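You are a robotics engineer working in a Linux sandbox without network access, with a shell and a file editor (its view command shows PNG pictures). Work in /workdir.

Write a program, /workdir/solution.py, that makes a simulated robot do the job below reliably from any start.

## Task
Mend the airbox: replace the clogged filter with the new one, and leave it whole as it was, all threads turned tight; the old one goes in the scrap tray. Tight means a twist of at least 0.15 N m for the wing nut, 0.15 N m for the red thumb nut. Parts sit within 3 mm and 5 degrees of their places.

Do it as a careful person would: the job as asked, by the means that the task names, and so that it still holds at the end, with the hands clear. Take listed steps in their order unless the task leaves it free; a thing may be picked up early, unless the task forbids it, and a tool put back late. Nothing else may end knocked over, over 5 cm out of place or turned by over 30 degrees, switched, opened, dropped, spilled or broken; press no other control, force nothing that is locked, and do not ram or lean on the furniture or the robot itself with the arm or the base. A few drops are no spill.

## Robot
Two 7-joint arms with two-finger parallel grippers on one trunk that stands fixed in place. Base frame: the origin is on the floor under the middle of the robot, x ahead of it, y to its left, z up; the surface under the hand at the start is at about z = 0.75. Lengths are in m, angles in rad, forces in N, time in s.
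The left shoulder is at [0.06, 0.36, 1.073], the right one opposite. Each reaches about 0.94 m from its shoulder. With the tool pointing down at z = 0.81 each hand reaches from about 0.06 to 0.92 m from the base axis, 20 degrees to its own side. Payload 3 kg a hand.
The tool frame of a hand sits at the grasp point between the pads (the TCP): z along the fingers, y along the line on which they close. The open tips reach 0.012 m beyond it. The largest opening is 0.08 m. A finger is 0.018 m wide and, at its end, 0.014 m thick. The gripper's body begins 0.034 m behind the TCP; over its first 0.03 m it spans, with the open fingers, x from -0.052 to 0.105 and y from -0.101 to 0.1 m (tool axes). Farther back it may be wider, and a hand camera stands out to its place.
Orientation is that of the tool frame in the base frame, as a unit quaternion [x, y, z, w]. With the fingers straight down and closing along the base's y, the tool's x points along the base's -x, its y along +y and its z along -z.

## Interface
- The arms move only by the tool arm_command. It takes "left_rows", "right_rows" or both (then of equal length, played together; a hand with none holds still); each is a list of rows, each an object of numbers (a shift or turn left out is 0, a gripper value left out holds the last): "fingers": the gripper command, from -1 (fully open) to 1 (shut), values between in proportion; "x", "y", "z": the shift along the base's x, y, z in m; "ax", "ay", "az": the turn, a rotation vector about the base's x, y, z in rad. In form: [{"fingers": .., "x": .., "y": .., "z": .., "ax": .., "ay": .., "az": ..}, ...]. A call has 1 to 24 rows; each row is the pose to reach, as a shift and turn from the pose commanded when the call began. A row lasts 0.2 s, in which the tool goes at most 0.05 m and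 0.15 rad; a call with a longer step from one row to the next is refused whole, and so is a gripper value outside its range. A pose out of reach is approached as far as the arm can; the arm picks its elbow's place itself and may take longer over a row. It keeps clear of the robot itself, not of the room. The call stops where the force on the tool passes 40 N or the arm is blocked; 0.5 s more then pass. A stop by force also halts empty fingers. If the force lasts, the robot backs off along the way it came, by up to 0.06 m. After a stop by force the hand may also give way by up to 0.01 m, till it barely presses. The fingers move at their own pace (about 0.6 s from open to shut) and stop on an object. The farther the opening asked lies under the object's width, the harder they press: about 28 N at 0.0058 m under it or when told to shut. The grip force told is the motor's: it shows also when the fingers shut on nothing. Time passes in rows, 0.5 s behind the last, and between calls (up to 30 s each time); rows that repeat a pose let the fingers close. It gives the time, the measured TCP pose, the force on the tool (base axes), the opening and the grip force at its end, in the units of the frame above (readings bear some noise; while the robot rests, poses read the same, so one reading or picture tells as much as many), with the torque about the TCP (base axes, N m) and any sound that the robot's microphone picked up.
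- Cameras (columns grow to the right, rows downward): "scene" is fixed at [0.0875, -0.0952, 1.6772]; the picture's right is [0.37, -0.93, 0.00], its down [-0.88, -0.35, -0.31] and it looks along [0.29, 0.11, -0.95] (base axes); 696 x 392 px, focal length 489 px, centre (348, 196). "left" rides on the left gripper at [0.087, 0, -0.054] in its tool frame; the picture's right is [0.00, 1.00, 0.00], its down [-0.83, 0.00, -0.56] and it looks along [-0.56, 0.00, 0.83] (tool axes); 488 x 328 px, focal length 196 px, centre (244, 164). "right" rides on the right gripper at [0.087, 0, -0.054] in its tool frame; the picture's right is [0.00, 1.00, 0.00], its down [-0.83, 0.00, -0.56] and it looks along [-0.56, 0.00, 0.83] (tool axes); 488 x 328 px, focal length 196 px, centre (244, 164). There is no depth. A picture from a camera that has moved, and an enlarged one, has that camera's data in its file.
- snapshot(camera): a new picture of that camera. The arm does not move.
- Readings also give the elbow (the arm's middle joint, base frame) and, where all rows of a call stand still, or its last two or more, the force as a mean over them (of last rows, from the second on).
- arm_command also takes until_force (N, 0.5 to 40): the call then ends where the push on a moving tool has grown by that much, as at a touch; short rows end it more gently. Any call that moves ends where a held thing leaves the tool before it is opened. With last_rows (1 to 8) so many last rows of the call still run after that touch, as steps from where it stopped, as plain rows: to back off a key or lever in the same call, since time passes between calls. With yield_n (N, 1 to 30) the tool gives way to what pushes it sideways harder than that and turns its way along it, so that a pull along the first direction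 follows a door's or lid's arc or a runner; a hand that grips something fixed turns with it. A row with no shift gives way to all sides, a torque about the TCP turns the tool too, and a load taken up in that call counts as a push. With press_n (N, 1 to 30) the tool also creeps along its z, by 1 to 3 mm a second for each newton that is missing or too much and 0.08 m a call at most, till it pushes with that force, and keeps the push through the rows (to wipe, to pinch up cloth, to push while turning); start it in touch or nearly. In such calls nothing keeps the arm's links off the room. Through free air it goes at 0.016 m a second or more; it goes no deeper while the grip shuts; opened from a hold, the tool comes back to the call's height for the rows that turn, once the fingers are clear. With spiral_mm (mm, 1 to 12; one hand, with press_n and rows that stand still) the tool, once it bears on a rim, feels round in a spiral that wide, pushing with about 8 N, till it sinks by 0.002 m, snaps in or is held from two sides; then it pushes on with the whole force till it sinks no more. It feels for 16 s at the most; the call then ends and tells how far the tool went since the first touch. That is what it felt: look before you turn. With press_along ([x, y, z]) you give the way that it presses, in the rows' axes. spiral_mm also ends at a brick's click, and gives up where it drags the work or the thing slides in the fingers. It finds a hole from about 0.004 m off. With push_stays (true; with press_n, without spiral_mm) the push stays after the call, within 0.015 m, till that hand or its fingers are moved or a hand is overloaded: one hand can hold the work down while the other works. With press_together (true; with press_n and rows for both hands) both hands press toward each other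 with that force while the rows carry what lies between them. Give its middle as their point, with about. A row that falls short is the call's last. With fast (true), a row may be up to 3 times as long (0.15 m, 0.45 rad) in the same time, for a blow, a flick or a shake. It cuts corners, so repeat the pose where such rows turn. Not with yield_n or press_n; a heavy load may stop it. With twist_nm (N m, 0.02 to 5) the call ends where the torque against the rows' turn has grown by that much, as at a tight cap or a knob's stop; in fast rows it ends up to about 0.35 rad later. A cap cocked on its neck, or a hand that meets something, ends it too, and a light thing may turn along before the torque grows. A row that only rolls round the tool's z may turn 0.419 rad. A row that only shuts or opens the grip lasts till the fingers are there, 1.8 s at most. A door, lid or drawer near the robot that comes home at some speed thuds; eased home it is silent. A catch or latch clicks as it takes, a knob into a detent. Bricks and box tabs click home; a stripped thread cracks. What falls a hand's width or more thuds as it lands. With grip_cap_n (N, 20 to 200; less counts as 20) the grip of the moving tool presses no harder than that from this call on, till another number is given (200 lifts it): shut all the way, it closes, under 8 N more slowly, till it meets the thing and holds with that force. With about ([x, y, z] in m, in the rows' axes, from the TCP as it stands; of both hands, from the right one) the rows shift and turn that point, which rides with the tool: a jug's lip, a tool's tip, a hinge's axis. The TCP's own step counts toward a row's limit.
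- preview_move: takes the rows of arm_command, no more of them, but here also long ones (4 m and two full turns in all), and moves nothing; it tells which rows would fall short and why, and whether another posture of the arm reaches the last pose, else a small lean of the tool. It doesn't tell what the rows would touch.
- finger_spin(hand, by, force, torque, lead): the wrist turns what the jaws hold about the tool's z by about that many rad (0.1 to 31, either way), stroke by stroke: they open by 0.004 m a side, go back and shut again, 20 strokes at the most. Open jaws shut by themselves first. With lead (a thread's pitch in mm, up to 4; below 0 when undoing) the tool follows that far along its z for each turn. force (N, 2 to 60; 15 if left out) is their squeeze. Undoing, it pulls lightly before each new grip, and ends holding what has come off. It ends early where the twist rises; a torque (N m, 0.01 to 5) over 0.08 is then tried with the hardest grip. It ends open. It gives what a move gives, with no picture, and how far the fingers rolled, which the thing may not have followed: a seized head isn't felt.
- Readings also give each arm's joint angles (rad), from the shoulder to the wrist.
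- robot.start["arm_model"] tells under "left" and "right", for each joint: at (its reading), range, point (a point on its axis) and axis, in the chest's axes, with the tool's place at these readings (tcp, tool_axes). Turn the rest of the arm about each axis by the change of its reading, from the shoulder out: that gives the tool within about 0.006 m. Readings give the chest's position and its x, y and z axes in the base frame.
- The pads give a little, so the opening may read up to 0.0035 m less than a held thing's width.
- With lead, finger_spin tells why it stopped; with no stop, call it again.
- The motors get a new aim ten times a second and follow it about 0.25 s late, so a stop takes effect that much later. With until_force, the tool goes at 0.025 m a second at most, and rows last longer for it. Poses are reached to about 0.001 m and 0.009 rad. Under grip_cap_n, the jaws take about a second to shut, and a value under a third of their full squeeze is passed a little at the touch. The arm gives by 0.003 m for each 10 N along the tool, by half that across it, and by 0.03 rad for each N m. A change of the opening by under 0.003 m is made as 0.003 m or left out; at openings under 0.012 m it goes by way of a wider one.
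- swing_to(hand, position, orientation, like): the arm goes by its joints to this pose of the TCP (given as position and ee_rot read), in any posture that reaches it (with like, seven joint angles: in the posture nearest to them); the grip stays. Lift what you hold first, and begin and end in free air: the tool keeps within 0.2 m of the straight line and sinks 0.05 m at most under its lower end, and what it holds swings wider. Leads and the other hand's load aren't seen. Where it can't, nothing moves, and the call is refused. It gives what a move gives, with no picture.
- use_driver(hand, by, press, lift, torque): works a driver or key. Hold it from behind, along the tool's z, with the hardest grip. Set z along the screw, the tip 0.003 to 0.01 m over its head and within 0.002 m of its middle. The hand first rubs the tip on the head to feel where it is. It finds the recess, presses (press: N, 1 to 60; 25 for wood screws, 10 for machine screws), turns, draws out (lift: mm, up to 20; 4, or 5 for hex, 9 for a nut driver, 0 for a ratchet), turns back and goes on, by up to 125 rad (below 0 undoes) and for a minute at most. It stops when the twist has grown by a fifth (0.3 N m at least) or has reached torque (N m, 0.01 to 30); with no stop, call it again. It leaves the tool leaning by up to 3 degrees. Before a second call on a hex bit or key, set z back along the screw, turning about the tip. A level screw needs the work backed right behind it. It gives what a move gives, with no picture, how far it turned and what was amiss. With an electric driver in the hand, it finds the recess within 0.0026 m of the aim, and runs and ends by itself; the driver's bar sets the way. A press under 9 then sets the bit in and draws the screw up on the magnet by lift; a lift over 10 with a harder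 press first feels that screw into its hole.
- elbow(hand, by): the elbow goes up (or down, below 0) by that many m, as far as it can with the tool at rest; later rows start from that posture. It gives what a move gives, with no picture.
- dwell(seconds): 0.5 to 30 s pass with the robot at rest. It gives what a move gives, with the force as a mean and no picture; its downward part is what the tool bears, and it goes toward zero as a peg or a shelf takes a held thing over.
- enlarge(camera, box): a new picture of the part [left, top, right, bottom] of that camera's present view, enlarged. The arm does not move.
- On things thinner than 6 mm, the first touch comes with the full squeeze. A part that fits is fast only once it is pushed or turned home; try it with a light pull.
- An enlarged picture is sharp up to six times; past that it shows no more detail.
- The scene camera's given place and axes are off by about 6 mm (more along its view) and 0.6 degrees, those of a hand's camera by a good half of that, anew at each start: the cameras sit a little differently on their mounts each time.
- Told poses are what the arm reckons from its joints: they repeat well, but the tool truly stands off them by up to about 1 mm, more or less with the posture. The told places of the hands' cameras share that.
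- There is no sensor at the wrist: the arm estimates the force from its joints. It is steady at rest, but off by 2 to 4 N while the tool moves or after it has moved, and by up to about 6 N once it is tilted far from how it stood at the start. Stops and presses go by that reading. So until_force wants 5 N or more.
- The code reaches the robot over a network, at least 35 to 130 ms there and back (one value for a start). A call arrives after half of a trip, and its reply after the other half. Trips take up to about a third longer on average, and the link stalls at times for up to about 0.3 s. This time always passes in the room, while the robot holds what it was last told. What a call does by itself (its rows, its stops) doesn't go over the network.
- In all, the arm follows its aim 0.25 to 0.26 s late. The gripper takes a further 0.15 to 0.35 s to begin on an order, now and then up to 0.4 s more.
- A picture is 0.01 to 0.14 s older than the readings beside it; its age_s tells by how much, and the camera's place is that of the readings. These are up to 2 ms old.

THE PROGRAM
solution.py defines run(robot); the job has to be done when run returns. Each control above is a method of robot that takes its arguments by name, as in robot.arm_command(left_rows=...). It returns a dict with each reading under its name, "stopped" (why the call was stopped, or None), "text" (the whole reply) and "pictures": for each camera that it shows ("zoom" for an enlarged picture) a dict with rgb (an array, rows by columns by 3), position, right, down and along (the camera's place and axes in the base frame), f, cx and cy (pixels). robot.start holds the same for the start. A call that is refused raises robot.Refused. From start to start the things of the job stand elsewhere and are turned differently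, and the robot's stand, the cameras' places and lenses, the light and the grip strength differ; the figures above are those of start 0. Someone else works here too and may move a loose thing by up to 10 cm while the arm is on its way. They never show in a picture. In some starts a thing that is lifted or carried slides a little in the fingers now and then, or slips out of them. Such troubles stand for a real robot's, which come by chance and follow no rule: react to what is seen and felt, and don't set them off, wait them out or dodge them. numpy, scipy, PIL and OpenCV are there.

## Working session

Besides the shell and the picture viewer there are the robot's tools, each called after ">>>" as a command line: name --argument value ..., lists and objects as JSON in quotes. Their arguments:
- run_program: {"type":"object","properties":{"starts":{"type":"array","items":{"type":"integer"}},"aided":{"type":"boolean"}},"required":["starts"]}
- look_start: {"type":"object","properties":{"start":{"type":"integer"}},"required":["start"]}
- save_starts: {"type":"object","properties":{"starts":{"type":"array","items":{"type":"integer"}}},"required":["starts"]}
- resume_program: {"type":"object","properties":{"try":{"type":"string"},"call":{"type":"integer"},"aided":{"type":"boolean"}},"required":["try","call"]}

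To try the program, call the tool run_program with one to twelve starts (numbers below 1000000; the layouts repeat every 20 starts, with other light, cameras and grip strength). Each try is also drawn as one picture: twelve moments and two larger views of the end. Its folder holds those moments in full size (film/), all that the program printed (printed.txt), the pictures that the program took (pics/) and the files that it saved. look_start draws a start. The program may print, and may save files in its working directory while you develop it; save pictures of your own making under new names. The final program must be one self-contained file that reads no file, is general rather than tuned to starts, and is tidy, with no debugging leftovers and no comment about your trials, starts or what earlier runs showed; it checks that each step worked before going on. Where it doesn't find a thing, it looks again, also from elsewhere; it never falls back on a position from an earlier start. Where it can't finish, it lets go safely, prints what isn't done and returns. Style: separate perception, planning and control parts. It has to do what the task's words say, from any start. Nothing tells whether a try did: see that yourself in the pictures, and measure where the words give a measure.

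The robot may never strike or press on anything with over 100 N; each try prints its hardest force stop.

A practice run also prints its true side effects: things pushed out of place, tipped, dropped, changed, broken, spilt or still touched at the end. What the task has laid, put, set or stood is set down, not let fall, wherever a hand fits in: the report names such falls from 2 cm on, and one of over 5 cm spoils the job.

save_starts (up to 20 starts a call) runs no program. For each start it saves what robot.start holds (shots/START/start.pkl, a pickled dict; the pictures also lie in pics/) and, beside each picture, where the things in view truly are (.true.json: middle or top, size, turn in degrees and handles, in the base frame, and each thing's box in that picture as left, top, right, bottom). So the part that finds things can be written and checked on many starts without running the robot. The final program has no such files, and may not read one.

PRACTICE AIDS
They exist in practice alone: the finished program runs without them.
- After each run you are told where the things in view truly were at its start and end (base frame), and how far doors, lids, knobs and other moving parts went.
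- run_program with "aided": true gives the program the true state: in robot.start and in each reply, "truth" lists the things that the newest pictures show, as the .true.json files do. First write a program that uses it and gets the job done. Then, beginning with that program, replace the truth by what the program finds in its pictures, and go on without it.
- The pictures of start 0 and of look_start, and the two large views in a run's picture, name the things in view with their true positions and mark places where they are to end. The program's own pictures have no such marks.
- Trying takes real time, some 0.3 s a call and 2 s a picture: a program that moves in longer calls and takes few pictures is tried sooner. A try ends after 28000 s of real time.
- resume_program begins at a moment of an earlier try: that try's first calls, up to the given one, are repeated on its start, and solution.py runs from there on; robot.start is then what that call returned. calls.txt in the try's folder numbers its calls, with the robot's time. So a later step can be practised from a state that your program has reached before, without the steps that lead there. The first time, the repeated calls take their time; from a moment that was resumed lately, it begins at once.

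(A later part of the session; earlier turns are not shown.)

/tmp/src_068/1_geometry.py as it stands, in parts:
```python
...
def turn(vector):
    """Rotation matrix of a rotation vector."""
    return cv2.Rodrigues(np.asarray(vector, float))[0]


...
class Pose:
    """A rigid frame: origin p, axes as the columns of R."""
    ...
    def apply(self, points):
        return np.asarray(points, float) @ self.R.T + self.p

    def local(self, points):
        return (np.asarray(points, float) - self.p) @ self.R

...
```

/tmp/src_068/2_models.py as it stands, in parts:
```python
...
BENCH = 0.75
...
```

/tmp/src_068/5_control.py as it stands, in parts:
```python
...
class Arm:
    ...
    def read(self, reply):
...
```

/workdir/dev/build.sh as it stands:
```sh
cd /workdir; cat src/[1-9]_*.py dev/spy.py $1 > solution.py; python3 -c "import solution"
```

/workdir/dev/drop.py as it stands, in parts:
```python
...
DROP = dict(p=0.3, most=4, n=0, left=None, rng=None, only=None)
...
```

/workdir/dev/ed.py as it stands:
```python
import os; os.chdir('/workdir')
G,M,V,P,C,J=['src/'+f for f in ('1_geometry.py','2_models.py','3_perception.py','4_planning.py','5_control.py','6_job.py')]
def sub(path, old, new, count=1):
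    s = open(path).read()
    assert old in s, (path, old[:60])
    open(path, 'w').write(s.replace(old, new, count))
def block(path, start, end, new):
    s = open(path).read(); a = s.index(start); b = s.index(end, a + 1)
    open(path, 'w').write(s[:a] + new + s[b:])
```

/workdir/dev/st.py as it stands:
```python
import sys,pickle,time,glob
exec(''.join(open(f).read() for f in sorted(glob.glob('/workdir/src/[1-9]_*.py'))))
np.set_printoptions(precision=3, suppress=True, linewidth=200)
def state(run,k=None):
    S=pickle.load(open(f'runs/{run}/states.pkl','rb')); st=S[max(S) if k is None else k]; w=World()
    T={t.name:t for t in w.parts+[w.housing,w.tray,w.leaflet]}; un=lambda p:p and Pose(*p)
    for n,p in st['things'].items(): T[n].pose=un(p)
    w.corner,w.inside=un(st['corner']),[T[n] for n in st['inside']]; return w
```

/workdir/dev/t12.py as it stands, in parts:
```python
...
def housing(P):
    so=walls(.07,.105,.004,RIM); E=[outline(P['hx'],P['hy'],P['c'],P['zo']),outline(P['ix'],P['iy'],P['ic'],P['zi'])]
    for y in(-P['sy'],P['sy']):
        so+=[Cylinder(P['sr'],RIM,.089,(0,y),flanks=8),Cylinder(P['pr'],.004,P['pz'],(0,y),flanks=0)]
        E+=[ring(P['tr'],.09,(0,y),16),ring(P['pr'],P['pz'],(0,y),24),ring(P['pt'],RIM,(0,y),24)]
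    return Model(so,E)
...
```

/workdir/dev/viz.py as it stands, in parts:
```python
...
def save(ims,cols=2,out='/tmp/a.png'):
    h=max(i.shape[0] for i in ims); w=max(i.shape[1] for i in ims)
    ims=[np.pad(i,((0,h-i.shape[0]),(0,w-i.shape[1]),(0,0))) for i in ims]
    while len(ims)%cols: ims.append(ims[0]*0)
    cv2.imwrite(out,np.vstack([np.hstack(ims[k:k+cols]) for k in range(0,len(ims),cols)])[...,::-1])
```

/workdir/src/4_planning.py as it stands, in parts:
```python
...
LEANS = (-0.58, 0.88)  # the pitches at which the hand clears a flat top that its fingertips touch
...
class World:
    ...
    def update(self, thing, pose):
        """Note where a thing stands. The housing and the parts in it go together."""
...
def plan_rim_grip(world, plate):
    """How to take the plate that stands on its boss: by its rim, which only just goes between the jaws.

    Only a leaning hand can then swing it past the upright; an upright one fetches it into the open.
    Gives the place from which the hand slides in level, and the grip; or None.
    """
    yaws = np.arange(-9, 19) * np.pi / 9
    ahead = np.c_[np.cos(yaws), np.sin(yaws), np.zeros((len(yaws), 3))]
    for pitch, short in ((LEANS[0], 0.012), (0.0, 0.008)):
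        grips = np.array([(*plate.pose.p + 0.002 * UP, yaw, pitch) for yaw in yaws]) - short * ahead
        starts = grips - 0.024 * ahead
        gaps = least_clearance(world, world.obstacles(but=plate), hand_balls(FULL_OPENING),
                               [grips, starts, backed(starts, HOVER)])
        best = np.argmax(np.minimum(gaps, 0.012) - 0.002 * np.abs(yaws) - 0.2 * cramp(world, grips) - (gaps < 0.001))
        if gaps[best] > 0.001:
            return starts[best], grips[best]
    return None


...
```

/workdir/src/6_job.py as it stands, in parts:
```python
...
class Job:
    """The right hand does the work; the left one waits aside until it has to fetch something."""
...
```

```bash
cd /workdir && cat dev/flip.py; echo ------; cat dev/drop.py; echo -----; cat dev/x_right.py | head -50
```

```text
# kinematic benchmark of turning an inverted plate: python3 dev/flip.py seed n
import sys; sys.path.insert(0,'/workdir/dev')
from st import *
from collections import Counter
rng=np.random.default_rng(int(sys.argv[1])); res=Counter(); t0=time.time()
runs=sorted(glob.glob('runs/040_start*'))+[d for d in sorted(glob.glob('runs/035_start*')) if int(d[14:])>=92]
for it in range(int(sys.argv[2])):
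    d=runs[rng.integers(len(runs))][5:]; w=state(d,int(rng.choice([5,8]))); n=w.plate
    if n in w.inside: w.inside.remove(n)
    n.pose=None
    while True:
        p=w.housing.pose.apply((rng.uniform(-.14,.2),rng.uniform(-.3,.3),0.014)); x,y,_=w.corner.local(p)
        if x>0.02 and y<-0.02 and min(t.distance(p,q) for t,q in w.obstacles())>0.042: break
    n.pose=Pose(np.r_[p[:2],BENCH+.015],turn((0,np.pi,0))); out='stuck'
    for move in range(1,4):
        g=plan_rim_grip(w,n)
        if not g: out='nogrip'+str(move); break
        w.take(n,hand_at(g[1]).inverse()*n.pose); s=plan_parking(w,())
        if s is None: out='noroom'+str(move); break
        q=hand_at(setting_place(n,w.hold,*s))*w.hold; w.held=None
        if q.tilt<1.35: out=move; break
        n.pose=q
    res[out]+=1
print(res,'%.0f s'%(time.time()-t0))
------

# ---- dev only: open the fingers now and then while carrying
DROP = dict(p=0.3, most=4, n=0, left=None, rng=None, only=None)
_take = World.take
def _take2(self, part, hold):
    if DROP['rng'] is None: DROP['rng'] = np.random.default_rng(int(abs(self.housing.pose.p[0]) * 1e6))
    rng = DROP['rng']; p = DROP['p'] * (0.3 if JOB.handler.in_doubt else 1) * (not part.spread) * (1.5 if part is self.wing_nut else 1)
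    if DROP['only'] and DROP['only'] not in part.name: p = 0
    DROP['left'] = None
    if DROP['n'] < DROP['most'] and rng.random() < p: DROP['left'] = int(rng.integers(2, 16) if rng.random() < 0.7 else rng.integers(16, 30))
    _take(self, part, hold)
World.take = _take2
_command = Arm.command
def _command2(self, rows, goal, goal_yaw, **o):
    w = JOB.world
    if w.held and DROP['left'] is not None and not o and 'fingers' not in rows[0]:
        if DROP['left'] < len(rows):
            k, DROP['left'] = DROP['left'], None; DROP['n'] += 1; f = finger_command(self.opening + 0.005)
            rows = [dict(r, fingers=f) if i >= k - 2 else r for i, r in enumerate(rows + [rows[-1]] * 2)][:min(k + 2, 24)]
            SPY.log('INJECT', w.held.name, (self.aim.p + [rows[k].get(a, 0) for a in 'xyz']).round(3).tolist(), 'over box' * w.over_box(self.aim.p + [rows[k].get(a, 0) for a in 'xyz']))
            _command(self, rows, goal, goal_yaw); self.aim, self.aim_yaw = self.pose, self.yaw; self.grip(0.0); return False
        DROP['left'] -= len(rows)
    return _command(self, rows, goal, goal_yaw, **o)
Arm.command = _command2

-----


# ---- dev only: throw the nuts down after they come off, and lay the plate on its boss; the job has to cope
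def throw_down(job, part, k):
    w, h = job.world, job.handler; arm = h.arm; rng = np.random.default_rng(int(abs(w.corner.p[0]) * 1e6) + k)
    SPY.log('TRIAL', k, part.name)
    def throw():
        for pitch in rng.permutation([0.88, 0.88, -0.58, 0.6]).tolist() + [0.0]:
            hold = w.hold; places = parking_places(w, part, hold, (0, 0))[0] + (0, 0, 0.045, 0, pitch); rng.shuffle(places)
            loc = w.corner.local(places[:, :3]); places = places[(loc[:, 0] > 0.11) & (loc[:, 1] < -0.11) & (loc[:, 1] > -0.62)]
            spots = places[:, :3] * (1, 1, 0) + (0, 0, BENCH + .002)
            places = places[np.min([t.distance(spots, p) for t, p in w.obstacles()], axis=0) > 0.04]
            places = places[(clearance(w, w.obstacles(), hand_balls(part.ready), raised(places, -0.02)) > 0.01) & (cramp(w, places) < 0.02)]
            if best := first_with_way(w, part, hold, w.obstacles(), [(0, raised(p, -0.045)) for p in places]): break
        h.pilot.travel(raised(best[1], 0.045)); arm.rise(rng.uniform(-0.02, 0.0)); h.let_go(BENCH); note('THROWN', part, peek=True); h.eyes.hunt(part); return True
    h.carry(part, throw)
    if not lies_aside(w, part, ()): h.set_aside(part)
def invert(job):
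    w, h = job.world, job.handler; arm, part = h.arm, w.plate
    SPY.log('TRIAL plate')
    def prepare():
        o = free_places(w, part, w.hold, w.obstacles(), ()); P = np.array([p for _, p in o]) + (0, 0, 0.005, 0, LEANS[0])
        g = least_clearance(w, w.obstacles(), hand_balls(part.ready), [P, backed(P, HOVER)]); o = [(c + 2 * cr, p) for (c, p), x, cr in zip(o, g, cramp(w, P)) if x > 0.008]
        best = first_with_way(w, part, w.hold, w.obstacles(), sorted(o, key=lambda x: x[0])[::3])
        return h.set_down(np.r_[hand_at(best[1]).apply(w.hold.p)[:2], BENCH], best[1][3]) or True if best else h.park() or True
    h.carry(part, prepare)
    grips = sorted([g for g in clear_grips(w, part, square_grips, w.obstacles(part)) if g[1][4] == LEANS[0]], key=lambda g: g[0])
    if not grips: return SPY.log('no leaning grip')
    arm.grip(part.ready); grip = grips[h.pilot.travel_to_any([backed(g[1], HOVER) for g in grips[:6]])][1]
    if not (h.close_in(grip) and h.grasp(part)): return SPY.log('no grasp')
    best = first_with_way(w, part, w.hold, w.obstacles(), [(c, p) for c, p in inverting_places(w, part)][::3])
    if not best: h.park(); return SPY.log('no room')
    h.pilot.travel(raised(best[1], 0.03)); h.press_down(BENCH); h.let_go(BENCH)
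    note('THROWN', part, peek=True); h.eyes.hunt(part)
def inverting_places(w, part):
    P = parking_places(w, part, w.hold, (0, 0))[0]; P[:, 2:] = setting_place(part, w.hold, np.array([0, 0, BENCH]), 0.0, (1.28, 1.28))[2:] + P[:, 2:] * (0, 1, 0)
    loc = w.corner.local(P[:, :3]); P = P[(loc[:, 0] > 0.1) & (loc[:, 1] < -0.1)]
    P = P[np.min([t.distance(P[:, :3] * (1, 1, 0) + (0, 0, BENCH + .002), p) for t, p in w.obstacles()], axis=0) > 0.06]
    g = least_clearance(w, w.obstacles(), hand_balls(part.ready), [P, raised(P, 0.05)])
    return sorted([(2 * c - min(x, 0.02), p) for p, x, c in zip(P, g, cramp(w, P)) if x > 0.003], key=lambda x: x[0])
def guarded(f, job, *a):
    try: f(job, *a)
    except (Failure, Slipped) as e:
        SPY.log('FAILED', repr(e), traceback.format_exc()[-600:])
        if job.world.held: raise
_steps = Job.steps
def _harness(s):
    S, w = _steps(s), s.world; T = lambda f, *a: [('trial', partial(guarded, f, s, *a))]
    mark = lambda name: [('trial', partial(SPY.log, 'TRIAL fit ' + name))]
    return (S[:2] + T(throw_down, w.thumb_nuts[0], 0) + S[2:5] + T(throw_down, w.wing_nut, 1) + S[5:8] + T(invert) + S[8:9] + mark('wing') + S[9:11]
```

```bash
cd /workdir && grep -h "THROWN.*end plate\|no leaning\|no room$\|no grasp" runs/05[5-9]*/log.txt runs/06*/log.txt | cut -c1-120 | sort | uniq -c | sort -rn | head; tail -3 dev/x_right.py; python3 dev/flip.py 1 30
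```

```text
     18 no leaning grip
      8 no room
    return (S[:2] + T(throw_down, w.thumb_nuts[0], 0) + S[2:5] + T(throw_down, w.wing_nut, 1) + S[5:8] + T(invert) + S[8:9] + mark('wing') + S[9:11]
            + T(throw_down, w.thumb_nuts[1], 2) + mark('right') + S[11:12] + mark('left') + S[12:])
Job.steps = _harness
Counter({'nogrip1': 11, 1: 7, 2: 6, 'stuck': 4, 'noroom1': 1, 'nogrip2': 1}) 14 s
```

```bash
cd /workdir && python3 - <<'E'
import sys; sys.path.insert(0,'dev')
from ed import *
sub(P,"for pitch, short in ((LEANS[0], 0.012), (0.0, 0.008)):","for pitch, short in ((LEANS[0], 0.012), (0.0, 0.008), (0.0, -0.008), (0.5, -0.012), (LEANS[1], -0.012)):")
sub(P,"starts = grips - 0.024 * ahead","starts = grips - np.copysign(0.024, short) * ahead")
sub(P,"Only a leaning hand can then swing it past the upright; an upright one fetches it into the open.","Only a hand that leans back can then swing it past the upright; any other fetches it into the open.")
s=open('dev/flip.py').read().replace("        n.pose=q\n","        n.pose=Pose(np.r_[q.apply(n.model.middle)[:2],BENCH+.015],turn((0,np.pi,0))); tr.append((g[1].round(2).tolist(),np.round(s[0][:2],2).tolist(),round(s[1],2),s[2]))\n").replace("out='stuck'","out='stuck'; tr=[]").replace("    res[out]+=1","    res[out]+=1\n    if isinstance(out,str): print(d,out,w.housing.pose.local(p).round(2),w.leaflet.pose.local(p).round(2),tr)")
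open('dev/flip.py','w').write(s)
E
python3 dev/flip.py 1 60
```

```text
040_start108 nogrip1 [0.12 0.07 0.01] [-0.15  0.15  0.01] []
035_start95 nogrip1 [0.15 0.01 0.01] [-0.16 -0.07  0.01] []
040_start109 noroom1 [-0.13  0.1   0.01] [-0.42  0.08  0.01] []
040_start109 nogrip1 [ 0.1  -0.19  0.01] [-0.19 -0.21  0.01] []
040_start111 stuck [0.12 0.12 0.01] [-0.22  0.12  0.01] [([0.59, 0.18, 0.77, 3.84, 0.0], [0.42, -0.38], np.float64(0.0), (0, 0)), ([0.41, -0.38, 0.77, 0.0, 0.0], [0.42, -0.38], np.float64(0.0), (0, 0)), ([0.41, -0.38, 0.77, 0.0, 0.0], [0.42, -0.38], np.float64(0.0), (0, 0))]
035_start95 stuck [0.13 0.16 0.01] [-0.19  0.08  0.01] [([0.66, 0.04, 0.77, 3.49, 0.0], [0.68, 0.05], np.float64(0.0), (0, 0)), ([0.68, 0.05, 0.77, 1.4, 0.0], [0.68, 0.05], np.float64(0.0), (0, 0)), ([0.68, 0.05, 0.77, 1.4, 0.0], [0.68, 0.05], np.float64(0.0), (0, 0))]
035_start94 nogrip1 [0.12 0.02 0.01] [-0.14  0.01  0.01] []
035_start98 stuck [-0.13 -0.    0.01] [-0.4  -0.03  0.01] [([0.31, -0.01, 0.77, 0.0, 0.0], [0.58, 0.14], np.float64(0.0), (0, 0)), ([0.59, 0.14, 0.77, 0.0, 0.0], [0.56, 0.14], np.float64(0.0), (0, 0)), ([0.57, 0.14, 0.77, 0.0, 0.0], [0.56, 0.14], np.float64(0.0), (0, 0))]
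035_start95 nogrip1 [0.15 0.06 0.01] [-0.16 -0.01  0.01] []
040_start102 nogrip1 [0.13 0.06 0.01] [-0.17  0.09  0.01] []
040_start100 nogrip1 [0.13 0.1  0.01] [-0.14  0.07  0.01] []
040_start100 stuck [0.06 0.28 0.01] [-0.2   0.25  0.01] [([0.47, 0.2, 0.77, 0.0, 0.0], [0.47, 0.22], np.float64(2.62), (0, 0)), ([0.46, 0.22, 0.77, 0.35, 0.0], [0.47, 0.22], np.float64(2.62), (0, 0)), ([0.46, 0.22, 0.77, 0.35, 0.0], [0.47, 0.22], np.float64(2.62), (0, 0))]
040_start109 nogrip2 [-0.09  0.15  0.01] [-0.37  0.13  0.01] [([0.33, 0.15, 0.77, 1.4, 0.5], [0.45, -0.21], np.float64(1.57), (0, 0))]
040_start107 nogrip1 [ 0.17 -0.3   0.01] [ 0.02 -0.34  0.01] []
035_start96 stuck [-0.13 -0.2   0.01] [-0.36 -0.21  0.01] [([0.33, -0.24, 0.77, 0.0, 0.0], [0.34, 0.24], np.float64(1.57), (0, 0)), ([0.34, 0.24, 0.77, 0.0, 0.0], [0.34, 0.24], np.float64(1.57), (0, 0)), ([0.34, 0.24, 0.77, 0.0, 0.0], [0.34, 0.24], np.float64(1.57), (0, 0))]
035_start92 nogrip1 [0.05 0.17 0.01] [-0.15  0.01  0.01] []
040_start101 nogrip1 [0.06 0.17 0.01] [-0.18  0.05  0.01] []
040_start102 nogrip1 [-0.07  0.16  0.01] [-0.37  0.17  0.01] []
040_start104 nogrip1 [0.16 0.29 0.01] [-0.06  0.33  0.01] []
040_start102 stuck [-0.05 -0.23  0.01] [-0.33 -0.22  0.01] [([0.45, -0.34, 0.77, -1.05, 0.0], [0.56, -0.25], np.float64(2.09), (0, 0)), ([0.57, -0.26, 0.77, 1.75, 0.0], [0.56, -0.25], np.float64(2.09), (0, 0)), ([0.57, -0.26, 0.77, 1.75, 0.0], [0.56, -0.25], np.float64(2.09), (0, 0))]
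040_start103 nogrip1 [-0.09  0.15  0.01] [-0.33  0.1   0.01] []
040_start110 stuck [-0.08  0.2   0.01] [-0.31  0.22  0.01] [([0.31, 0.2, 0.77, 4.54, 0.0], [0.37, -0.19], np.float64(1.57), (0, 0)), ([0.37, -0.2, 0.77, 1.4, 0.0], [0.37, -0.19], np.float64(1.57), (0, 0)), ([0.37, -0.2, 0.77, 1.4, 0.0], [0.37, -0.19], np.float64(1.57), (0, 0))]
040_start111 nogrip1 [0.19 0.18 0.01] [-0.18  0.2   0.01] []
040_start101 stuck [-0.1   0.14  0.01] [-0.34  0.07  0.01] [([0.31, 0.1, 0.77, -0.7, 0.0], [0.39, -0.43], np.float64(1.05), (0, 0)), ([0.39, -0.44, 0.77, 1.05, 0.0], [0.39, -0.43], np.float64(1.05), (0, 0)), ([0.39, -0.44, 0.77, 1.05, 0.0], [0.39, -0.43], np.float64(1.05), (0, 0))]
035_start94 nogrip1 [0.13 0.06 0.01] [-0.14  0.06  0.01] []
040_start102 stuck [ 0.1  -0.22  0.01] [-0.18 -0.2   0.01] [([0.59, -0.3, 0.77, 0.35, 0.0], [0.56, -0.25], np.float64(2.09), (0, 0)), ([0.57, -0.26, 0.77, 1.75, 0.0], [0.56, -0.25], np.float64(2.09), (0, 0)), ([0.57, -0.26, 0.77, 1.75, 0.0], [0.56, -0.25], np.float64(2.09), (0, 0))]
040_start110 nogrip1 [-0.09 -0.18  0.01] [-0.36 -0.15  0.01] []
035_start92 nogrip1 [ 0.09 -0.17  0.01] [-0.29 -0.31  0.01] []
040_start102 nogrip1 [0.12 0.08 0.01] [-0.18  0.11  0.01] []
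035_start96 nogrip1 [-0.12 -0.16  0.01] [-0.35 -0.17  0.01] []
040_start106 stuck [0.16 0.3  0.01] [-0.07  0.33  0.01] [([0.55, 0.2, 0.77, -0.35, 0.0], [0.4, -0.27], np.float64(2.09), (0, 0)), ([0.4, -0.28, 0.77, 1.75, 0.0], [0.4, -0.27], np.float64(2.09), (0, 0)), ([0.4, -0.28, 0.77, 1.75, 0.0], [0.4, -0.27], np.float64(2.09), (0, 0))]
Counter({'nogrip1': 19, 1: 16, 2: 12, 'stuck': 10, 3: 1, 'noroom1': 1, 'nogrip2': 1}) 29 s
```

```bash
cd /workdir && cat dev/drop.py > /tmp/x.py && cat >> /tmp/x.py <<'E'
_run0 = _run
def _run(robot):
    bright = np.median(robot.start['pictures']['right']['rgb']) > 200
    DROP.update(p=0.0 if bright else 0.75, most=4, only='plate')
    if not bright:
        _s = Job.steps; Job.steps = lambda s: _s(s)[:9]
    _run0(robot)
E
sh dev/build.sh /tmp/x.py
```

```text
(no output)
```

>>> run_program --starts '[181,120,122,123,124,125,126,127,128,129,131,133]' --aided true

```text
start 181: the program ran to its end; ended at 226 s after 176 calls; force stops 0; side effects: none; picture: runs/075_start181/film.png
truly, at the start (base frame, m): air filter housing middle [0.394, -0.065, 0.795], turned -104.0 degrees; new filter middle [0.385, -0.295, 0.779], turned -45.0 degrees; housing cover middle [0.38, -0.062, 0.836], turned -104.0 degrees; red thumb nut middle [0.4, 0.016, 0.833], turned -104.0 degrees; red thumb nut middle [0.361, -0.139, 0.833], turned -104.0 degrees; scrap tray top [0.413, 0.193, 0.754], turned -81.0 degrees; airbox leaflet middle [0.656, 0.055, 0.883], turned -86.0 degrees; scrap tray middle [0.413, 0.193, 0.765], turned -81.0 degrees
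truly, at the end (base frame, m): air filter housing middle [0.394, -0.065, 0.795], turned -104.0 degrees; new filter middle [0.385, -0.295, 0.779], turned -45.0 degrees; housing cover middle [0.38, -0.062, 0.836], turned -104.0 degrees; red thumb nut middle [0.4, 0.016, 0.833], turned -104.0 degrees; red thumb nut middle [0.361, -0.139, 0.833], turned -104.0 degrees; scrap tray top [0.413, 0.193, 0.754], turned -81.0 degrees
Looking for the right thumb nut.
Stopped: the right thumb nut was not found.
Not done: take off the right thumb nut; take off the left thumb nut; take off the cover; take off the wing nut; take off the end plate; put the clogged filter in the tray; fit the new filter; fit the end plate; fit the wing nut; fit the cover; fit the right thumb nut; fit the left thumb nut.
cpu 59

start 120: the program ran to its end; ended at 789 s after 456 calls; force stops 0; side effects: none; picture: runs/075_start120/film.png
truly, at the start (base frame, m): air filter housing middle [0.377, -0.069, 0.795], turned -103.0 degrees; new filter middle [0.349, -0.277, 0.779], turned -87.0 degrees; housing cover middle [0.364, -0.065, 0.836], turned -103.0 degrees; red thumb nut middle [0.382, 0.012, 0.833], turned -103.0 degrees; red thumb nut middle [0.345, -0.143, 0.833], turned -103.0 degrees; scrap tray top [0.348, 0.138, 0.754], turned -95.0 degrees; airbox leaflet middle [0.647, -0.074, 0.883], turned -96.0 degrees; scrap tray middle [0.348, 0.138, 0.765], turned -95.0 degrees
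truly, at the end (base frame, m): air filter housing middle [0.372, -0.067, 0.795], turned -103.0 degrees; new filter middle [0.359, -0.064, 0.783], turned -162.0 degrees; filter end plate middle [0.358, -0.064, 0.819], turned -6.0 degrees; housing cover middle [0.43, -0.425, 0.766], turned -120.0 degrees; wing nut middle [0.413, 0.22, 0.758], turned -29.0 degrees; red thumb nut middle [0.52, 0.071, 0.759], turned 138.0 degrees; red thumb nut middle [0.505, -0.29, 0.759], turned 169.0 degrees; clogged filter middle [0.348, 0.138, 0.783], turned -90.0 degrees; scrap tray top [0.348, 0.138, 0.754], turned -95.0 degrees
The end plate has slipped out of the fingers.
Looking for the end plate.
The airbox is mended.
cpu 100

start 122: the program ran to its end; ended at 919 s after 530 calls; force stops 0; side effects: none; picture: runs/075_start122/film.png
truly, at the start (base frame, m): air filter housing middle [0.469, -0.102, 0.795], turned -83.0 degrees; new filter middle [0.507, -0.424, 0.779], turned -100.0 degrees; housing cover middle [0.455, -0.103, 0.836], turned -83.0 degrees; red thumb nut middle [0.446, -0.024, 0.833], turned -83.0 degrees; red thumb nut middle [0.464, -0.183, 0.833], turned -83.0 degrees; scrap tray top [0.423, 0.146, 0.754], turned -64.0 degrees; scrap tray middle [0.423, 0.146, 0.765], turned -64.0 degrees; airbox leaflet middle [0.746, -0.084, 0.883], turned -83.0 degrees
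truly, at the end (base frame, m): air filter housing middle [0.464, -0.1, 0.795], turned -80.0 degrees; new filter middle [0.451, -0.103, 0.783], turned -75.0 degrees; filter end plate middle [0.45, -0.102, 0.819], turned -103.0 degrees; housing cover middle [0.373, -0.484, 0.766], turned -75.0 degrees; wing nut middle [0.554, 0.146, 0.758], turned -90.0 degrees; red thumb nut middle [0.404, -0.304, 0.759], turned -128.0 degrees; red thumb nut middle [0.583, 0.071, 0.759], turned 141.0 degrees; clogged filter middle [0.422, 0.146, 0.783], turned -90.0 degrees; scrap tray top [0.423, 0.146, 0.754], turned -64.0 degrees
The end plate has slipped out of the fingers.
Looking for the end plate.
The end plate has slipped out of the fingers.
Looking for the end plate.
The end plate has slipped out of the fingers.
Looking for the end plate.
The end plate has slipped out of the fingers.
Looking for the end plate.
The airbox is mended.
cpu 166

start 123: the program ran to its end; ended at 573 s after 299 calls; force stops 0; side effects: none; picture: runs/075_start123/film.png
truly, at the start (base frame, m): air filter housing middle [0.369, 0.045, 0.795], turned -92.0 degrees; new filter middle [0.424, -0.173, 0.779], turned 11.0 degrees; housing cover middle [0.355, 0.045, 0.836], turned -92.0 degrees; red thumb nut middle [0.358, 0.125, 0.833], turned -92.0 degrees; red thumb nut middle [0.352, -0.034, 0.833], turned -92.0 degrees; scrap tray top [0.381, 0.297, 0.754], turned -100.0 degrees; scrap tray middle [0.381, 0.297, 0.765], turned -100.0 degrees; airbox leaflet middle [0.6, 0.126, 0.883], turned -83.0 degrees
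truly, at the end (base frame, m): air filter housing middle [0.37, 0.045, 0.795], turned -89.0 degrees; new filter middle [0.424, -0.173, 0.779], turned 11.0 degrees; filter end plate middle [0.508, -0.067, 0.761], turned -98.0 degrees; housing cover middle [0.399, -0.323, 0.766], turned -30.0 degrees; wing nut middle [0.504, -0.248, 0.758], turned 60.0 degrees; red thumb nut middle [0.28, 0.308, 0.759], turned 140.0 degrees; red thumb nut middle [0.534, -0.129, 0.759], turned -159.0 degrees; clogged filter middle [0.356, 0.045, 0.783], turned -89.0 degrees; scrap tray top [0.381, 0.297, 0.754], turned -100.0 degrees
The end plate has slipped out of the fingers.
Looking for the end plate.
Stopped: the end plate lies where the hand cannot get at it.
Not done: take off the end plate; put the clogged filter in the tray; fit the new filter; fit the end plate.
cpu 57

start 124: the program ran to its end; ended at 670 s after 392 calls; force stops 0; side effects: none; picture: runs/075_start124/film.png
truly, at the start (base frame, m): air filter housing middle [0.531, 0.0, 0.795], turned -102.0 degrees; new filter middle [0.561, -0.269, 0.779], turned 127.0 degrees; housing cover middle [0.517, 0.003, 0.836], turned -102.0 degrees; red thumb nut middle [0.534, 0.081, 0.833], turned -102.0 degrees; red thumb nut middle [0.5, -0.075, 0.833], turned -102.0 degrees; scrap tray top [0.535, 0.227, 0.754], turned -123.0 degrees; scrap tray middle [0.535, 0.227, 0.765], turned -123.0 degrees; airbox leaflet middle [0.816, -0.068, 0.883], turned -85.0 degrees
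truly, at the end (base frame, m): air filter housing middle [0.532, 0.001, 0.795], turned -100.0 degrees; new filter middle [0.519, 0.004, 0.783], turned 117.0 degrees; filter end plate middle [0.518, 0.004, 0.819], turned -91.0 degrees; housing cover middle [0.506, -0.403, 0.766], turned -15.0 degrees; wing nut middle [0.477, -0.178, 0.758], turned 0.0 degrees; red thumb nut middle [0.447, 0.273, 0.759], turned 113.0 degrees; red thumb nut middle [0.446, -0.222, 0.759], turned 111.0 degrees; clogged filter middle [0.533, 0.226, 0.783], turned -90.0 degrees; scrap tray top [0.535, 0.227, 0.754], turned -123.0 degrees
The end plate has slipped out of the fingers.
Looking for the end plate.
The airbox is mended.
cpu 68

start 125: the program ran to its end; ended at 628 s after 318 calls; force stops 0; side effects: none; picture: runs/075_start125/film.png
truly, at the start (base frame, m): air filter housing middle [0.486, -0.03, 0.795], turned -93.0 degrees; new filter middle [0.572, -0.237, 0.779], turned -133.0 degrees; housing cover middle [0.472, -0.03, 0.836], turned -93.0 degrees; red thumb nut middle [0.476, 0.05, 0.833], turned -93.0 degrees; red thumb nut middle [0.468, -0.11, 0.833], turned -93.0 degrees; scrap tray top [0.502, 0.164, 0.754], turned -84.0 degrees; scrap tray middle [0.502, 0.164, 0.765], turned -84.0 degrees; airbox leaflet middle [0.701, 0.099, 0.883], turned -93.0 degrees
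truly, at the end (base frame, m): air filter housing middle [0.485, -0.029, 0.795], turned -91.0 degrees; new filter middle [0.572, -0.237, 0.779], turned -133.0 degrees; filter end plate middle [0.572, -0.106, 0.789], turned -95.0 degrees; housing cover middle [0.533, -0.376, 0.766], turned -29.0 degrees; wing nut middle [0.427, -0.256, 0.758], turned -90.0 degrees; red thumb nut middle [0.443, -0.45, 0.759], turned -159.0 degrees; red thumb nut middle [0.458, 0.269, 0.759], turned -129.0 degrees; clogged filter middle [0.471, -0.028, 0.783], turned -91.0 degrees; scrap tray top [0.502, 0.164, 0.754], turned -84.0 degrees
The end plate has slipped out of the fingers.
Looking for the end plate.
Stopped: the end plate lies where the hand cannot get at it.
Not done: take off the end plate; put the clogged filter in the tray; fit the new filter; fit the end plate.
cpu 109

start 126: the program ran to its end; ended at 807 s after 432 calls; force stops 0; side effects: none; picture: runs/075_start126/film.png
truly, at the start (base frame, m): air filter housing middle [0.358, -0.081, 0.795], turned -100.0 degrees; new filter middle [0.355, -0.277, 0.779], turned -106.0 degrees; housing cover middle [0.344, -0.079, 0.836], turned -100.0 degrees; red thumb nut middle [0.359, 0.0, 0.833], turned -100.0 degrees; red thumb nut middle [0.33, -0.157, 0.833], turned -100.0 degrees; airbox leaflet middle [0.607, -0.136, 0.883], turned -93.0 degrees; scrap tray middle [0.391, 0.166, 0.765], turned -86.0 degrees
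truly, at the end (base frame, m): air filter housing middle [0.357, -0.079, 0.795], turned -99.0 degrees; new filter middle [0.343, -0.077, 0.783], turned -44.0 degrees; filter end plate middle [0.463, 0.089, 0.764], turned 81.0 degrees; housing cover middle [0.401, -0.441, 0.766], turned -135.0 degrees; red thumb nut middle [0.506, 0.047, 0.759], turned 115.0 degrees; red thumb nut middle [0.536, 0.22, 0.759], turned -162.0 degrees; clogged filter middle [0.391, 0.166, 0.783], turned -89.0 degrees; scrap tray top [0.391, 0.167, 0.754], turned -85.0 degrees
The end plate has slipped out of the fingers.
Looking for the end plate.
The end plate has slipped out of the fingers.
Looking for the end plate.
Stopped: the end plate lies where the hand cannot get at it.
Not done: fit the end plate.
cpu 134

start 127: the program ran to its end; ended at 901 s after 511 calls; force stops 0; side effects: none; picture: runs/075_start127/film.png
truly, at the start (base frame, m): air filter housing middle [0.445, -0.007, 0.795], turned -70.0 degrees; new filter middle [0.383, -0.252, 0.779], turned 170.0 degrees; housing cover middle [0.431, -0.012, 0.836], turned -70.0 degrees; red thumb nut middle [0.405, 0.064, 0.833], turned -70.0 degrees; red thumb nut middle [0.458, -0.087, 0.833], turned -70.0 degrees; scrap tray top [0.474, 0.258, 0.754], turned -92.0 degrees; airbox leaflet middle [0.689, 0.116, 0.883], turned -92.0 degrees; scrap tray middle [0.474, 0.258, 0.765], turned -92.0 degrees
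truly, at the end (base frame, m): air filter housing middle [0.443, -0.006, 0.795], turned -68.0 degrees; new filter middle [0.43, -0.011, 0.783], turned -169.0 degrees; filter end plate middle [0.431, -0.011, 0.819], turned -91.0 degrees; housing cover middle [0.554, -0.217, 0.766], turned 15.0 degrees; wing nut middle [0.569, 0.187, 0.758], turned -90.0 degrees; red thumb nut middle [0.404, -0.368, 0.759], turned -132.0 degrees; red thumb nut middle [0.355, 0.219, 0.759], turned 143.0 degrees; clogged filter middle [0.481, 0.257, 0.783], turned -90.0 degrees; scrap tray top [0.482, 0.257, 0.754], turned -89.0 degrees
The end plate has slipped out of the fingers.
Looking for the end plate.
The end plate has slipped out of the fingers.
Looking for the end plate.
Looking for the end plate.
The end plate has slipped out of the fingers.
Looking for the end plate.
The airbox is mended.
cpu 168

start 128: the program ran to its end; ended at 798 s after 458 calls; force stops 0; side effects: none; picture: runs/075_start128/film.png
truly, at the start (base frame, m): air filter housing middle [0.501, -0.119, 0.795], turned -100.0 degrees; new filter middle [0.567, -0.348, 0.779], turned -44.0 degrees; housing cover middle [0.487, -0.117, 0.836], turned -100.0 degrees; red thumb nut middle [0.501, -0.038, 0.833], turned -100.0 degrees; red thumb nut middle [0.474, -0.195, 0.833], turned -100.0 degrees; scrap tray top [0.48, 0.136, 0.754], turned -76.0 degrees; airbox leaflet middle [0.78, -0.191, 0.883], turned -87.0 degrees; scrap tray middle [0.48, 0.136, 0.765], turned -76.0 degrees
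truly, at the end (base frame, m): air filter housing middle [0.502, -0.115, 0.795], turned -98.0 degrees; new filter middle [0.488, -0.114, 0.783], turned -41.0 degrees; filter end plate middle [0.487, -0.113, 0.819], turned -74.0 degrees; housing cover middle [0.411, -0.353, 0.766], turned -90.0 degrees; wing nut middle [0.392, -0.519, 0.758], turned -90.0 degrees; red thumb nut middle [0.529, -0.487, 0.759], turned 82.0 degrees; red thumb nut middle [0.439, -0.519, 0.759], turned 50.0 degrees; clogged filter middle [0.48, 0.136, 0.783], turned -90.0 degrees; scrap tray top [0.48, 0.136, 0.754], turned -76.0 degrees
The end plate has slipped out of the fingers.
Looking for the end plate.
The end plate has slipped out of the fingers.
Looking for the end plate.
The airbox is mended.
cpu 101

start 129: the program ran to its end; ended at 809 s after 448 calls; force stops 0; side effects: none; picture: runs/075_start129/film.png
truly, at the start (base frame, m): air filter housing middle [0.394, -0.027, 0.795], turned -104.0 degrees; new filter middle [0.366, -0.311, 0.779], turned 11.0 degrees; housing cover middle [0.38, -0.024, 0.836], turned -104.0 degrees; red thumb nut middle [0.399, 0.054, 0.833], turned -104.0 degrees; red thumb nut middle [0.361, -0.101, 0.833], turned -104.0 degrees; scrap tray top [0.364, 0.261, 0.754], turned -86.0 degrees; airbox leaflet middle [0.667, -0.066, 0.883], turned -102.0 degrees; scrap tray middle [0.364, 0.261, 0.765], turned -86.0 degrees
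truly, at the end (base frame, m): air filter housing middle [0.39, -0.028, 0.795], turned -103.0 degrees; new filter middle [0.377, -0.024, 0.783], turned -2.0 degrees; filter end plate middle [0.377, -0.024, 0.819], turned -125.0 degrees; housing cover middle [0.519, 0.187, 0.766], turned -105.0 degrees; wing nut middle [0.264, 0.216, 0.758], turned -90.0 degrees; red thumb nut middle [0.263, 0.141, 0.759], turned 109.0 degrees; red thumb nut middle [0.503, -0.217, 0.759], turned 141.0 degrees; clogged filter middle [0.364, 0.261, 0.783], turned -90.0 degrees; scrap tray top [0.364, 0.261, 0.754], turned -86.0 degrees
The end plate has slipped out of the fingers.
Looking for the end plate.
The end plate has slipped out of the fingers.
Looking for the end plate.
The airbox is mended.
cpu 107

start 131: the program ran to its end; ended at 608 s after 363 calls; force stops 0; side effects: none; picture: runs/075_start131/film.png
truly, at the start (base frame, m): air filter housing middle [0.482, 0.052, 0.795], turned -90.0 degrees; new filter middle [0.55, -0.203, 0.779], turned -144.0 degrees; housing cover middle [0.468, 0.051, 0.836], turned -90.0 degrees; red thumb nut middle [0.467, 0.131, 0.833], turned -90.0 degrees; red thumb nut middle [0.468, -0.029, 0.833], turned -90.0 degrees; scrap tray top [0.447, 0.28, 0.754], turned -106.0 degrees; airbox leaflet middle [0.775, 0.01, 0.883], turned -102.0 degrees; scrap tray middle [0.447, 0.28, 0.765], turned -106.0 degrees
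truly, at the end (base frame, m): air filter housing middle [0.482, 0.05, 0.795], turned -88.0 degrees; new filter middle [0.467, 0.05, 0.783], turned -141.0 degrees; filter end plate middle [0.468, 0.049, 0.819], turned -87.0 degrees; housing cover middle [0.411, -0.203, 0.766], turned -90.0 degrees; wing nut middle [0.649, 0.098, 0.758], turned -90.0 degrees; red thumb nut middle [0.5, -0.352, 0.759], turned 172.0 degrees; red thumb nut middle [0.529, -0.323, 0.759], turned -130.0 degrees; clogged filter middle [0.447, 0.277, 0.783], turned -90.0 degrees; scrap tray top [0.447, 0.28, 0.754], turned -106.0 degrees
The airbox is mended.
cpu 32

start 133: the program ran to its end; ended at 642 s after 370 calls; force stops 0; side effects: none; picture: runs/075_start133/film.png
truly, at the start (base frame, m): air filter housing middle [0.515, -0.159, 0.795], turned -91.0 degrees; new filter middle [0.565, -0.421, 0.779], turned 129.0 degrees; housing cover middle [0.501, -0.159, 0.836], turned -91.0 degrees; red thumb nut middle [0.502, -0.079, 0.833], turned -91.0 degrees; red thumb nut middle [0.5, -0.239, 0.833], turned -91.0 degrees; scrap tray top [0.482, 0.077, 0.754], turned -84.0 degrees; scrap tray middle [0.482, 0.077, 0.765], turned -84.0 degrees
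truly, at the end (base frame, m): air filter housing middle [0.515, -0.158, 0.795], turned -88.0 degrees; new filter middle [0.502, -0.159, 0.783], turned 131.0 degrees; filter end plate middle [0.501, -0.159, 0.819], turned -88.0 degrees; housing cover middle [0.394, -0.626, 0.766], turned -90.0 degrees; wing nut middle [0.649, 0.005, 0.758], turned -90.0 degrees; red thumb nut middle [0.448, -0.492, 0.759], turned -147.0 degrees; red thumb nut middle [0.664, -0.326, 0.759], turned 140.0 degrees; clogged filter middle [0.483, 0.077, 0.783], turned -90.0 degrees; scrap tray top [0.482, 0.077, 0.754], turned -84.0 degrees
The left thumb nut has slipped out of the fingers.
Looking for the left thumb nut.
The airbox is mended.
cpu 37
```

```bash
cd /workdir; for s in 123 125 126; do echo == $s; grep -v "^  c" runs/075_start$s/log.txt | sed -n '/INJECT/,$p' | grep -v "^  \|^sight\|^hold\|^$" | tail -14 | cut -c1-170; done; echo == 181; grep -v "^  c" runs/075_start181/log.txt | grep -v "^  " | head -30 | cut -c1-170; python3 - <<'E'
import glob, numpy as np
from PIL import Image
ims=[]
for s in (123,125,126):
    fs=sorted(glob.glob(f'/workdir/runs/075_start{s}/pics/*right.png'),key=lambda f:int(f.split('/')[-1].split('_')[0]))[-3:]
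    ims.append(np.hstack([np.array(Image.open(f).convert('RGB')) for f in fs]))
Image.fromarray(np.vstack(ims)).save('/tmp/a.png')
E
```

```text
== 123
INJECT end plate [0.486, -0.1, 0.882] 
SLIPPED c275 end plate [ 0.5  -0.12  0.88] T([0.508, -0.067, 0.761], -98.0, 160) H([0.37, 0.045], -89.0)
HUNT c277 end plate
clues c285 end plate at[0.5074, -0.0677, 0.7655] yaw0.9 err[-2.98 -1.22 11.64] tyaw-8.0 tilt160 0.3309 0.1600 0.3456 T([0.508, -0.067, 0.761], -98.0, 160) H([0.37, 0.045]
examined c296 end plate at[0.5063, -0.0679, 0.7684] yaw0.7 err[ 0.27 -0.27  0.17] tyaw-8.0 tilt160 2.8679 [0.505, -0.0682, 0.7726] 0.8726
MAKE ROOM helper c296
TROUBLE c299 Traceback (most recent call last):
<run_path>.Failure: the end plate lies where the hand cannot get at it
== 125
INJECT end plate [0.585, -0.111, 0.881] 
SLIPPED c279 end plate [ 0.61 -0.13  0.88] T([0.572, -0.106, 0.789], -95.0, 66) H([0.485, -0.029], -91.0)
HUNT c281 end plate
clues c290 end plate at[0.5727, -0.0527, 0.7482] yaw1.7 err[ -0.71  52.71 -33.46] tyaw-5.0 tilt66 0.2021 0.1600 0.1554 T([0.572, -0.106, 0.789], -95.0, 66) H([0.485, -0.0
clues c291 end plate at[0.4803, -0.0327, 0.8168] yaw-0.5 err[-91.38  72.69  35.28] tyaw-5.0 tilt66 0.0899 0.0900 0.2741 T([0.572, -0.106, 0.789], -95.0, 66) H([0.485, -0.
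examined c302 end plate at[0.4666, -0.0311, 0.8102] yaw-134.9 err[-108.77   71.48   26.95] tyaw-5.0 tilt66 0.6989 [0.4806, -0.0333, 0.8243] 0.3224
clues c303 end plate at[0.5665, -0.102, 0.7869] yaw-35.6 err[-0.15 -0.21  1.06] tyaw-5.0 tilt66 1.1342 0.1200 0.5502 T([0.572, -0.106, 0.789], -95.0, 66) H([0.485, -0.029
examined c313 end plate at[0.5665, -0.1021, 0.7862] yaw-36.3 err[-0.07 -0.2   0.26] tyaw-5.0 tilt66 1.1447 [0.5718, -0.1062, 0.7901] 0.8139
MAKE ROOM helper c313
TROUBLE c318 Traceback (most recent call last):
<run_path>.Failure: the end plate lies where the hand cannot get at it
== 126
down c357 clogged filter -0.0001 [0.392, 0.167, 0.814, -0.008, 0.0] 0.0020
STEP c362 11
grip c369 new filter [0.355, -0.277, 0.809, -1.047, 0.0]
fit c386 new filter 0.0004 [-0.18  0.43]
STEP c390 12
grip c397 end plate [0.529, 0.141, 0.767, -0.862, 0.0]
INJECT end plate [0.381, -0.034, 0.881] over box
SLIPPED c406 end plate [ 0.36 -0.06  0.88] T([0.463, 0.089, 0.764], 81.0, 152) H([0.357, -0.079], -99.0)
HUNT c408 end plate
clues c416 end plate at[0.4632, 0.0878, 0.7673] yaw-1.6 err[ 0.74 -4.55  9.99] tyaw171.0 tilt152 0.4673 0.1600 0.4736 T([0.463, 0.089, 0.764], 81.0, 152) H([0.357, -0.079
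examined c428 end plate at[0.4636, 0.0861, 0.77] yaw129.8 err[ 0.12  0.56 -0.61] tyaw171.0 tilt152 2.6500 [0.4637, 0.0845, 0.774] 0.8566
MAKE ROOM helper c428
TROUBLE c432 Traceback (most recent call last):
<run_path>.Failure: the end plate lies where the hand cannot get at it
== 181
STEP c0 0
calibrated c28 [4.67 1.83 8.02] 0.4304
calibrated c60 [3.81 1.64 8.13] 0.3636
surroundings c60 0.7432 0.5091 0.2499 0.4814
STEP c60 1
sight c64 right thumb nut at[0.3536, -0.1375, 0.824] yaw-14.1 err[-7.43  1.47  0.  ] tyaw-14.0 tilt0 0.3810
HUNT c64 right thumb nut
sight c70 cover at[0.3808, -0.0611, 0.82] yaw-14.5 err[0.84 0.87 0.  ] tyaw-14.0 tilt0 0.5130
examined c78 right thumb nut at[0.3616, -0.14, 0.8229] yaw-1.0 err[ 0.51 -0.83 -1.14] tyaw-14.0 tilt0 0.0249 [0.3585, -0.1392, 0.8285] 0.5619
clues c91 right thumb nut [[0.357, -0.145, 0.846]] T([0.361, -0.139, 0.833], -104.0, 0) H([0.394, -0.065], -104.0)
examined c99 right thumb nut at[0.3609, -0.1392, 0.8246] yaw-6.8 err[ 0.03 -0.26  0.62] tyaw-14.0 tilt0 0.0161 [0.3594, -0.1406, 0.8243] 0.5822
examined c99 right thumb nut at[0.3605, -0.1398, 0.8266] yaw0.7 err[-0.93 -0.38  2.56] tyaw-14.0 tilt0 0.0740 [0.361, -0.1393, 0.8336] 0.5694
clues c100 right thumb nut [[0.351, -0.133, 0.839]] T([0.361, -0.139, 0.833], -104.0, 0) H([0.394, -0.065], -104.0)
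examined c107 right thumb nut at[0.361, -0.1385, 0.8248] yaw1.4 err[0.01 0.5  0.84] tyaw-14.0 tilt0 0.0043 [0.3593, -0.139, 0.8216] 0.4315
examined c107 right thumb nut at[0.361, -0.1388, 0.8244] yaw0.8 err[0.23 0.52 0.35] tyaw-14.0 tilt0 0.0468 [0.361, -0.1385, 0.8338] 0.4672
clues c108 right thumb nut [[0.367, -0.143, 0.846]] T([0.361, -0.139, 0.833], -104.0, 0) H([0.394, -0.065], -104.0)
examined c115 right thumb nut at[0.3609, -0.1392, 0.8242] yaw-4.7 err[-0.   -0.2   0.15] tyaw-14.0 tilt0 0.0157 [0.3585, -0.14, 0.8247] 0.5902
examined c115 right thumb nut at[0.3609, -0.1393, 0.8242] yaw-6.5 err[ 0.   -0.25  0.16] tyaw-14.0 tilt0 0.0168 [0.361, -0.1392, 0.8332] 0.5888
clues c123 right thumb nut [[0.368, -0.153, 0.846], [0.393, -0.003, 0.834]] T([0.361, -0.139, 0.833], -104.0, 0) H([0.394, -0.065], -104.0)
examined c131 right thumb nut at[0.3785, 0.01, 0.8236] yaw14.4 err[-13.87  -4.08  -4.96] tyaw-14.0 tilt0 1.0526 [0.3927, -0.0031, 0.8338] 0.2317
clues c135 right thumb nut [[0.36, -0.143, 0.846]] T([0.361, -0.139, 0.833], -104.0, 0) H([0.394, -0.065], -104.0)
clues c139 right thumb nut [[0.346, -0.127, 0.843]] T([0.4, 0.016, 0.833], -104.0, 0) H([0.394, -0.065], -104.0)
examined c146 right thumb nut at[0.3622, -0.1383, 0.8248] yaw2.7 err[0.16 0.23 0.77] tyaw-14.0 tilt0 0.1278 [0.3589, -0.1392, 0.8271] 0.4961
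clues c151 right thumb nut [[0.37, -0.138, 0.846]] T([0.4, 0.016, 0.833], -104.0, 0) H([0.394, -0.065], -104.0)
clues c157 right thumb nut [[0.368, -0.154, 0.838]] T([0.361, -0.139, 0.833], -104.0, 0) H([0.394, -0.065], -104.0)
clues c164 right thumb nut [[0.799, -1.059, 0.759], [0.966, -1.01, 0.759], [0.933, -0.953, 0.759]] T([0.361, -0.139, 0.833], -104.0, 0) H([0.394, -0.065], -104.0)
clues c169 right thumb nut [[0.422, 0.505, 0.759], [0.691, 0.638, 0.759]] T([0.4, 0.016, 0.833], -104.0, 0) H([0.394, -0.065], -104.0)
clues c173 right thumb nut [] T([0.4, 0.016, 0.833], -104.0, 0) H([0.394, -0.065], -104.0)
TROUBLE c173 Traceback (most recent call last):
<run_path>.Lost: the right thumb nut was not found
```

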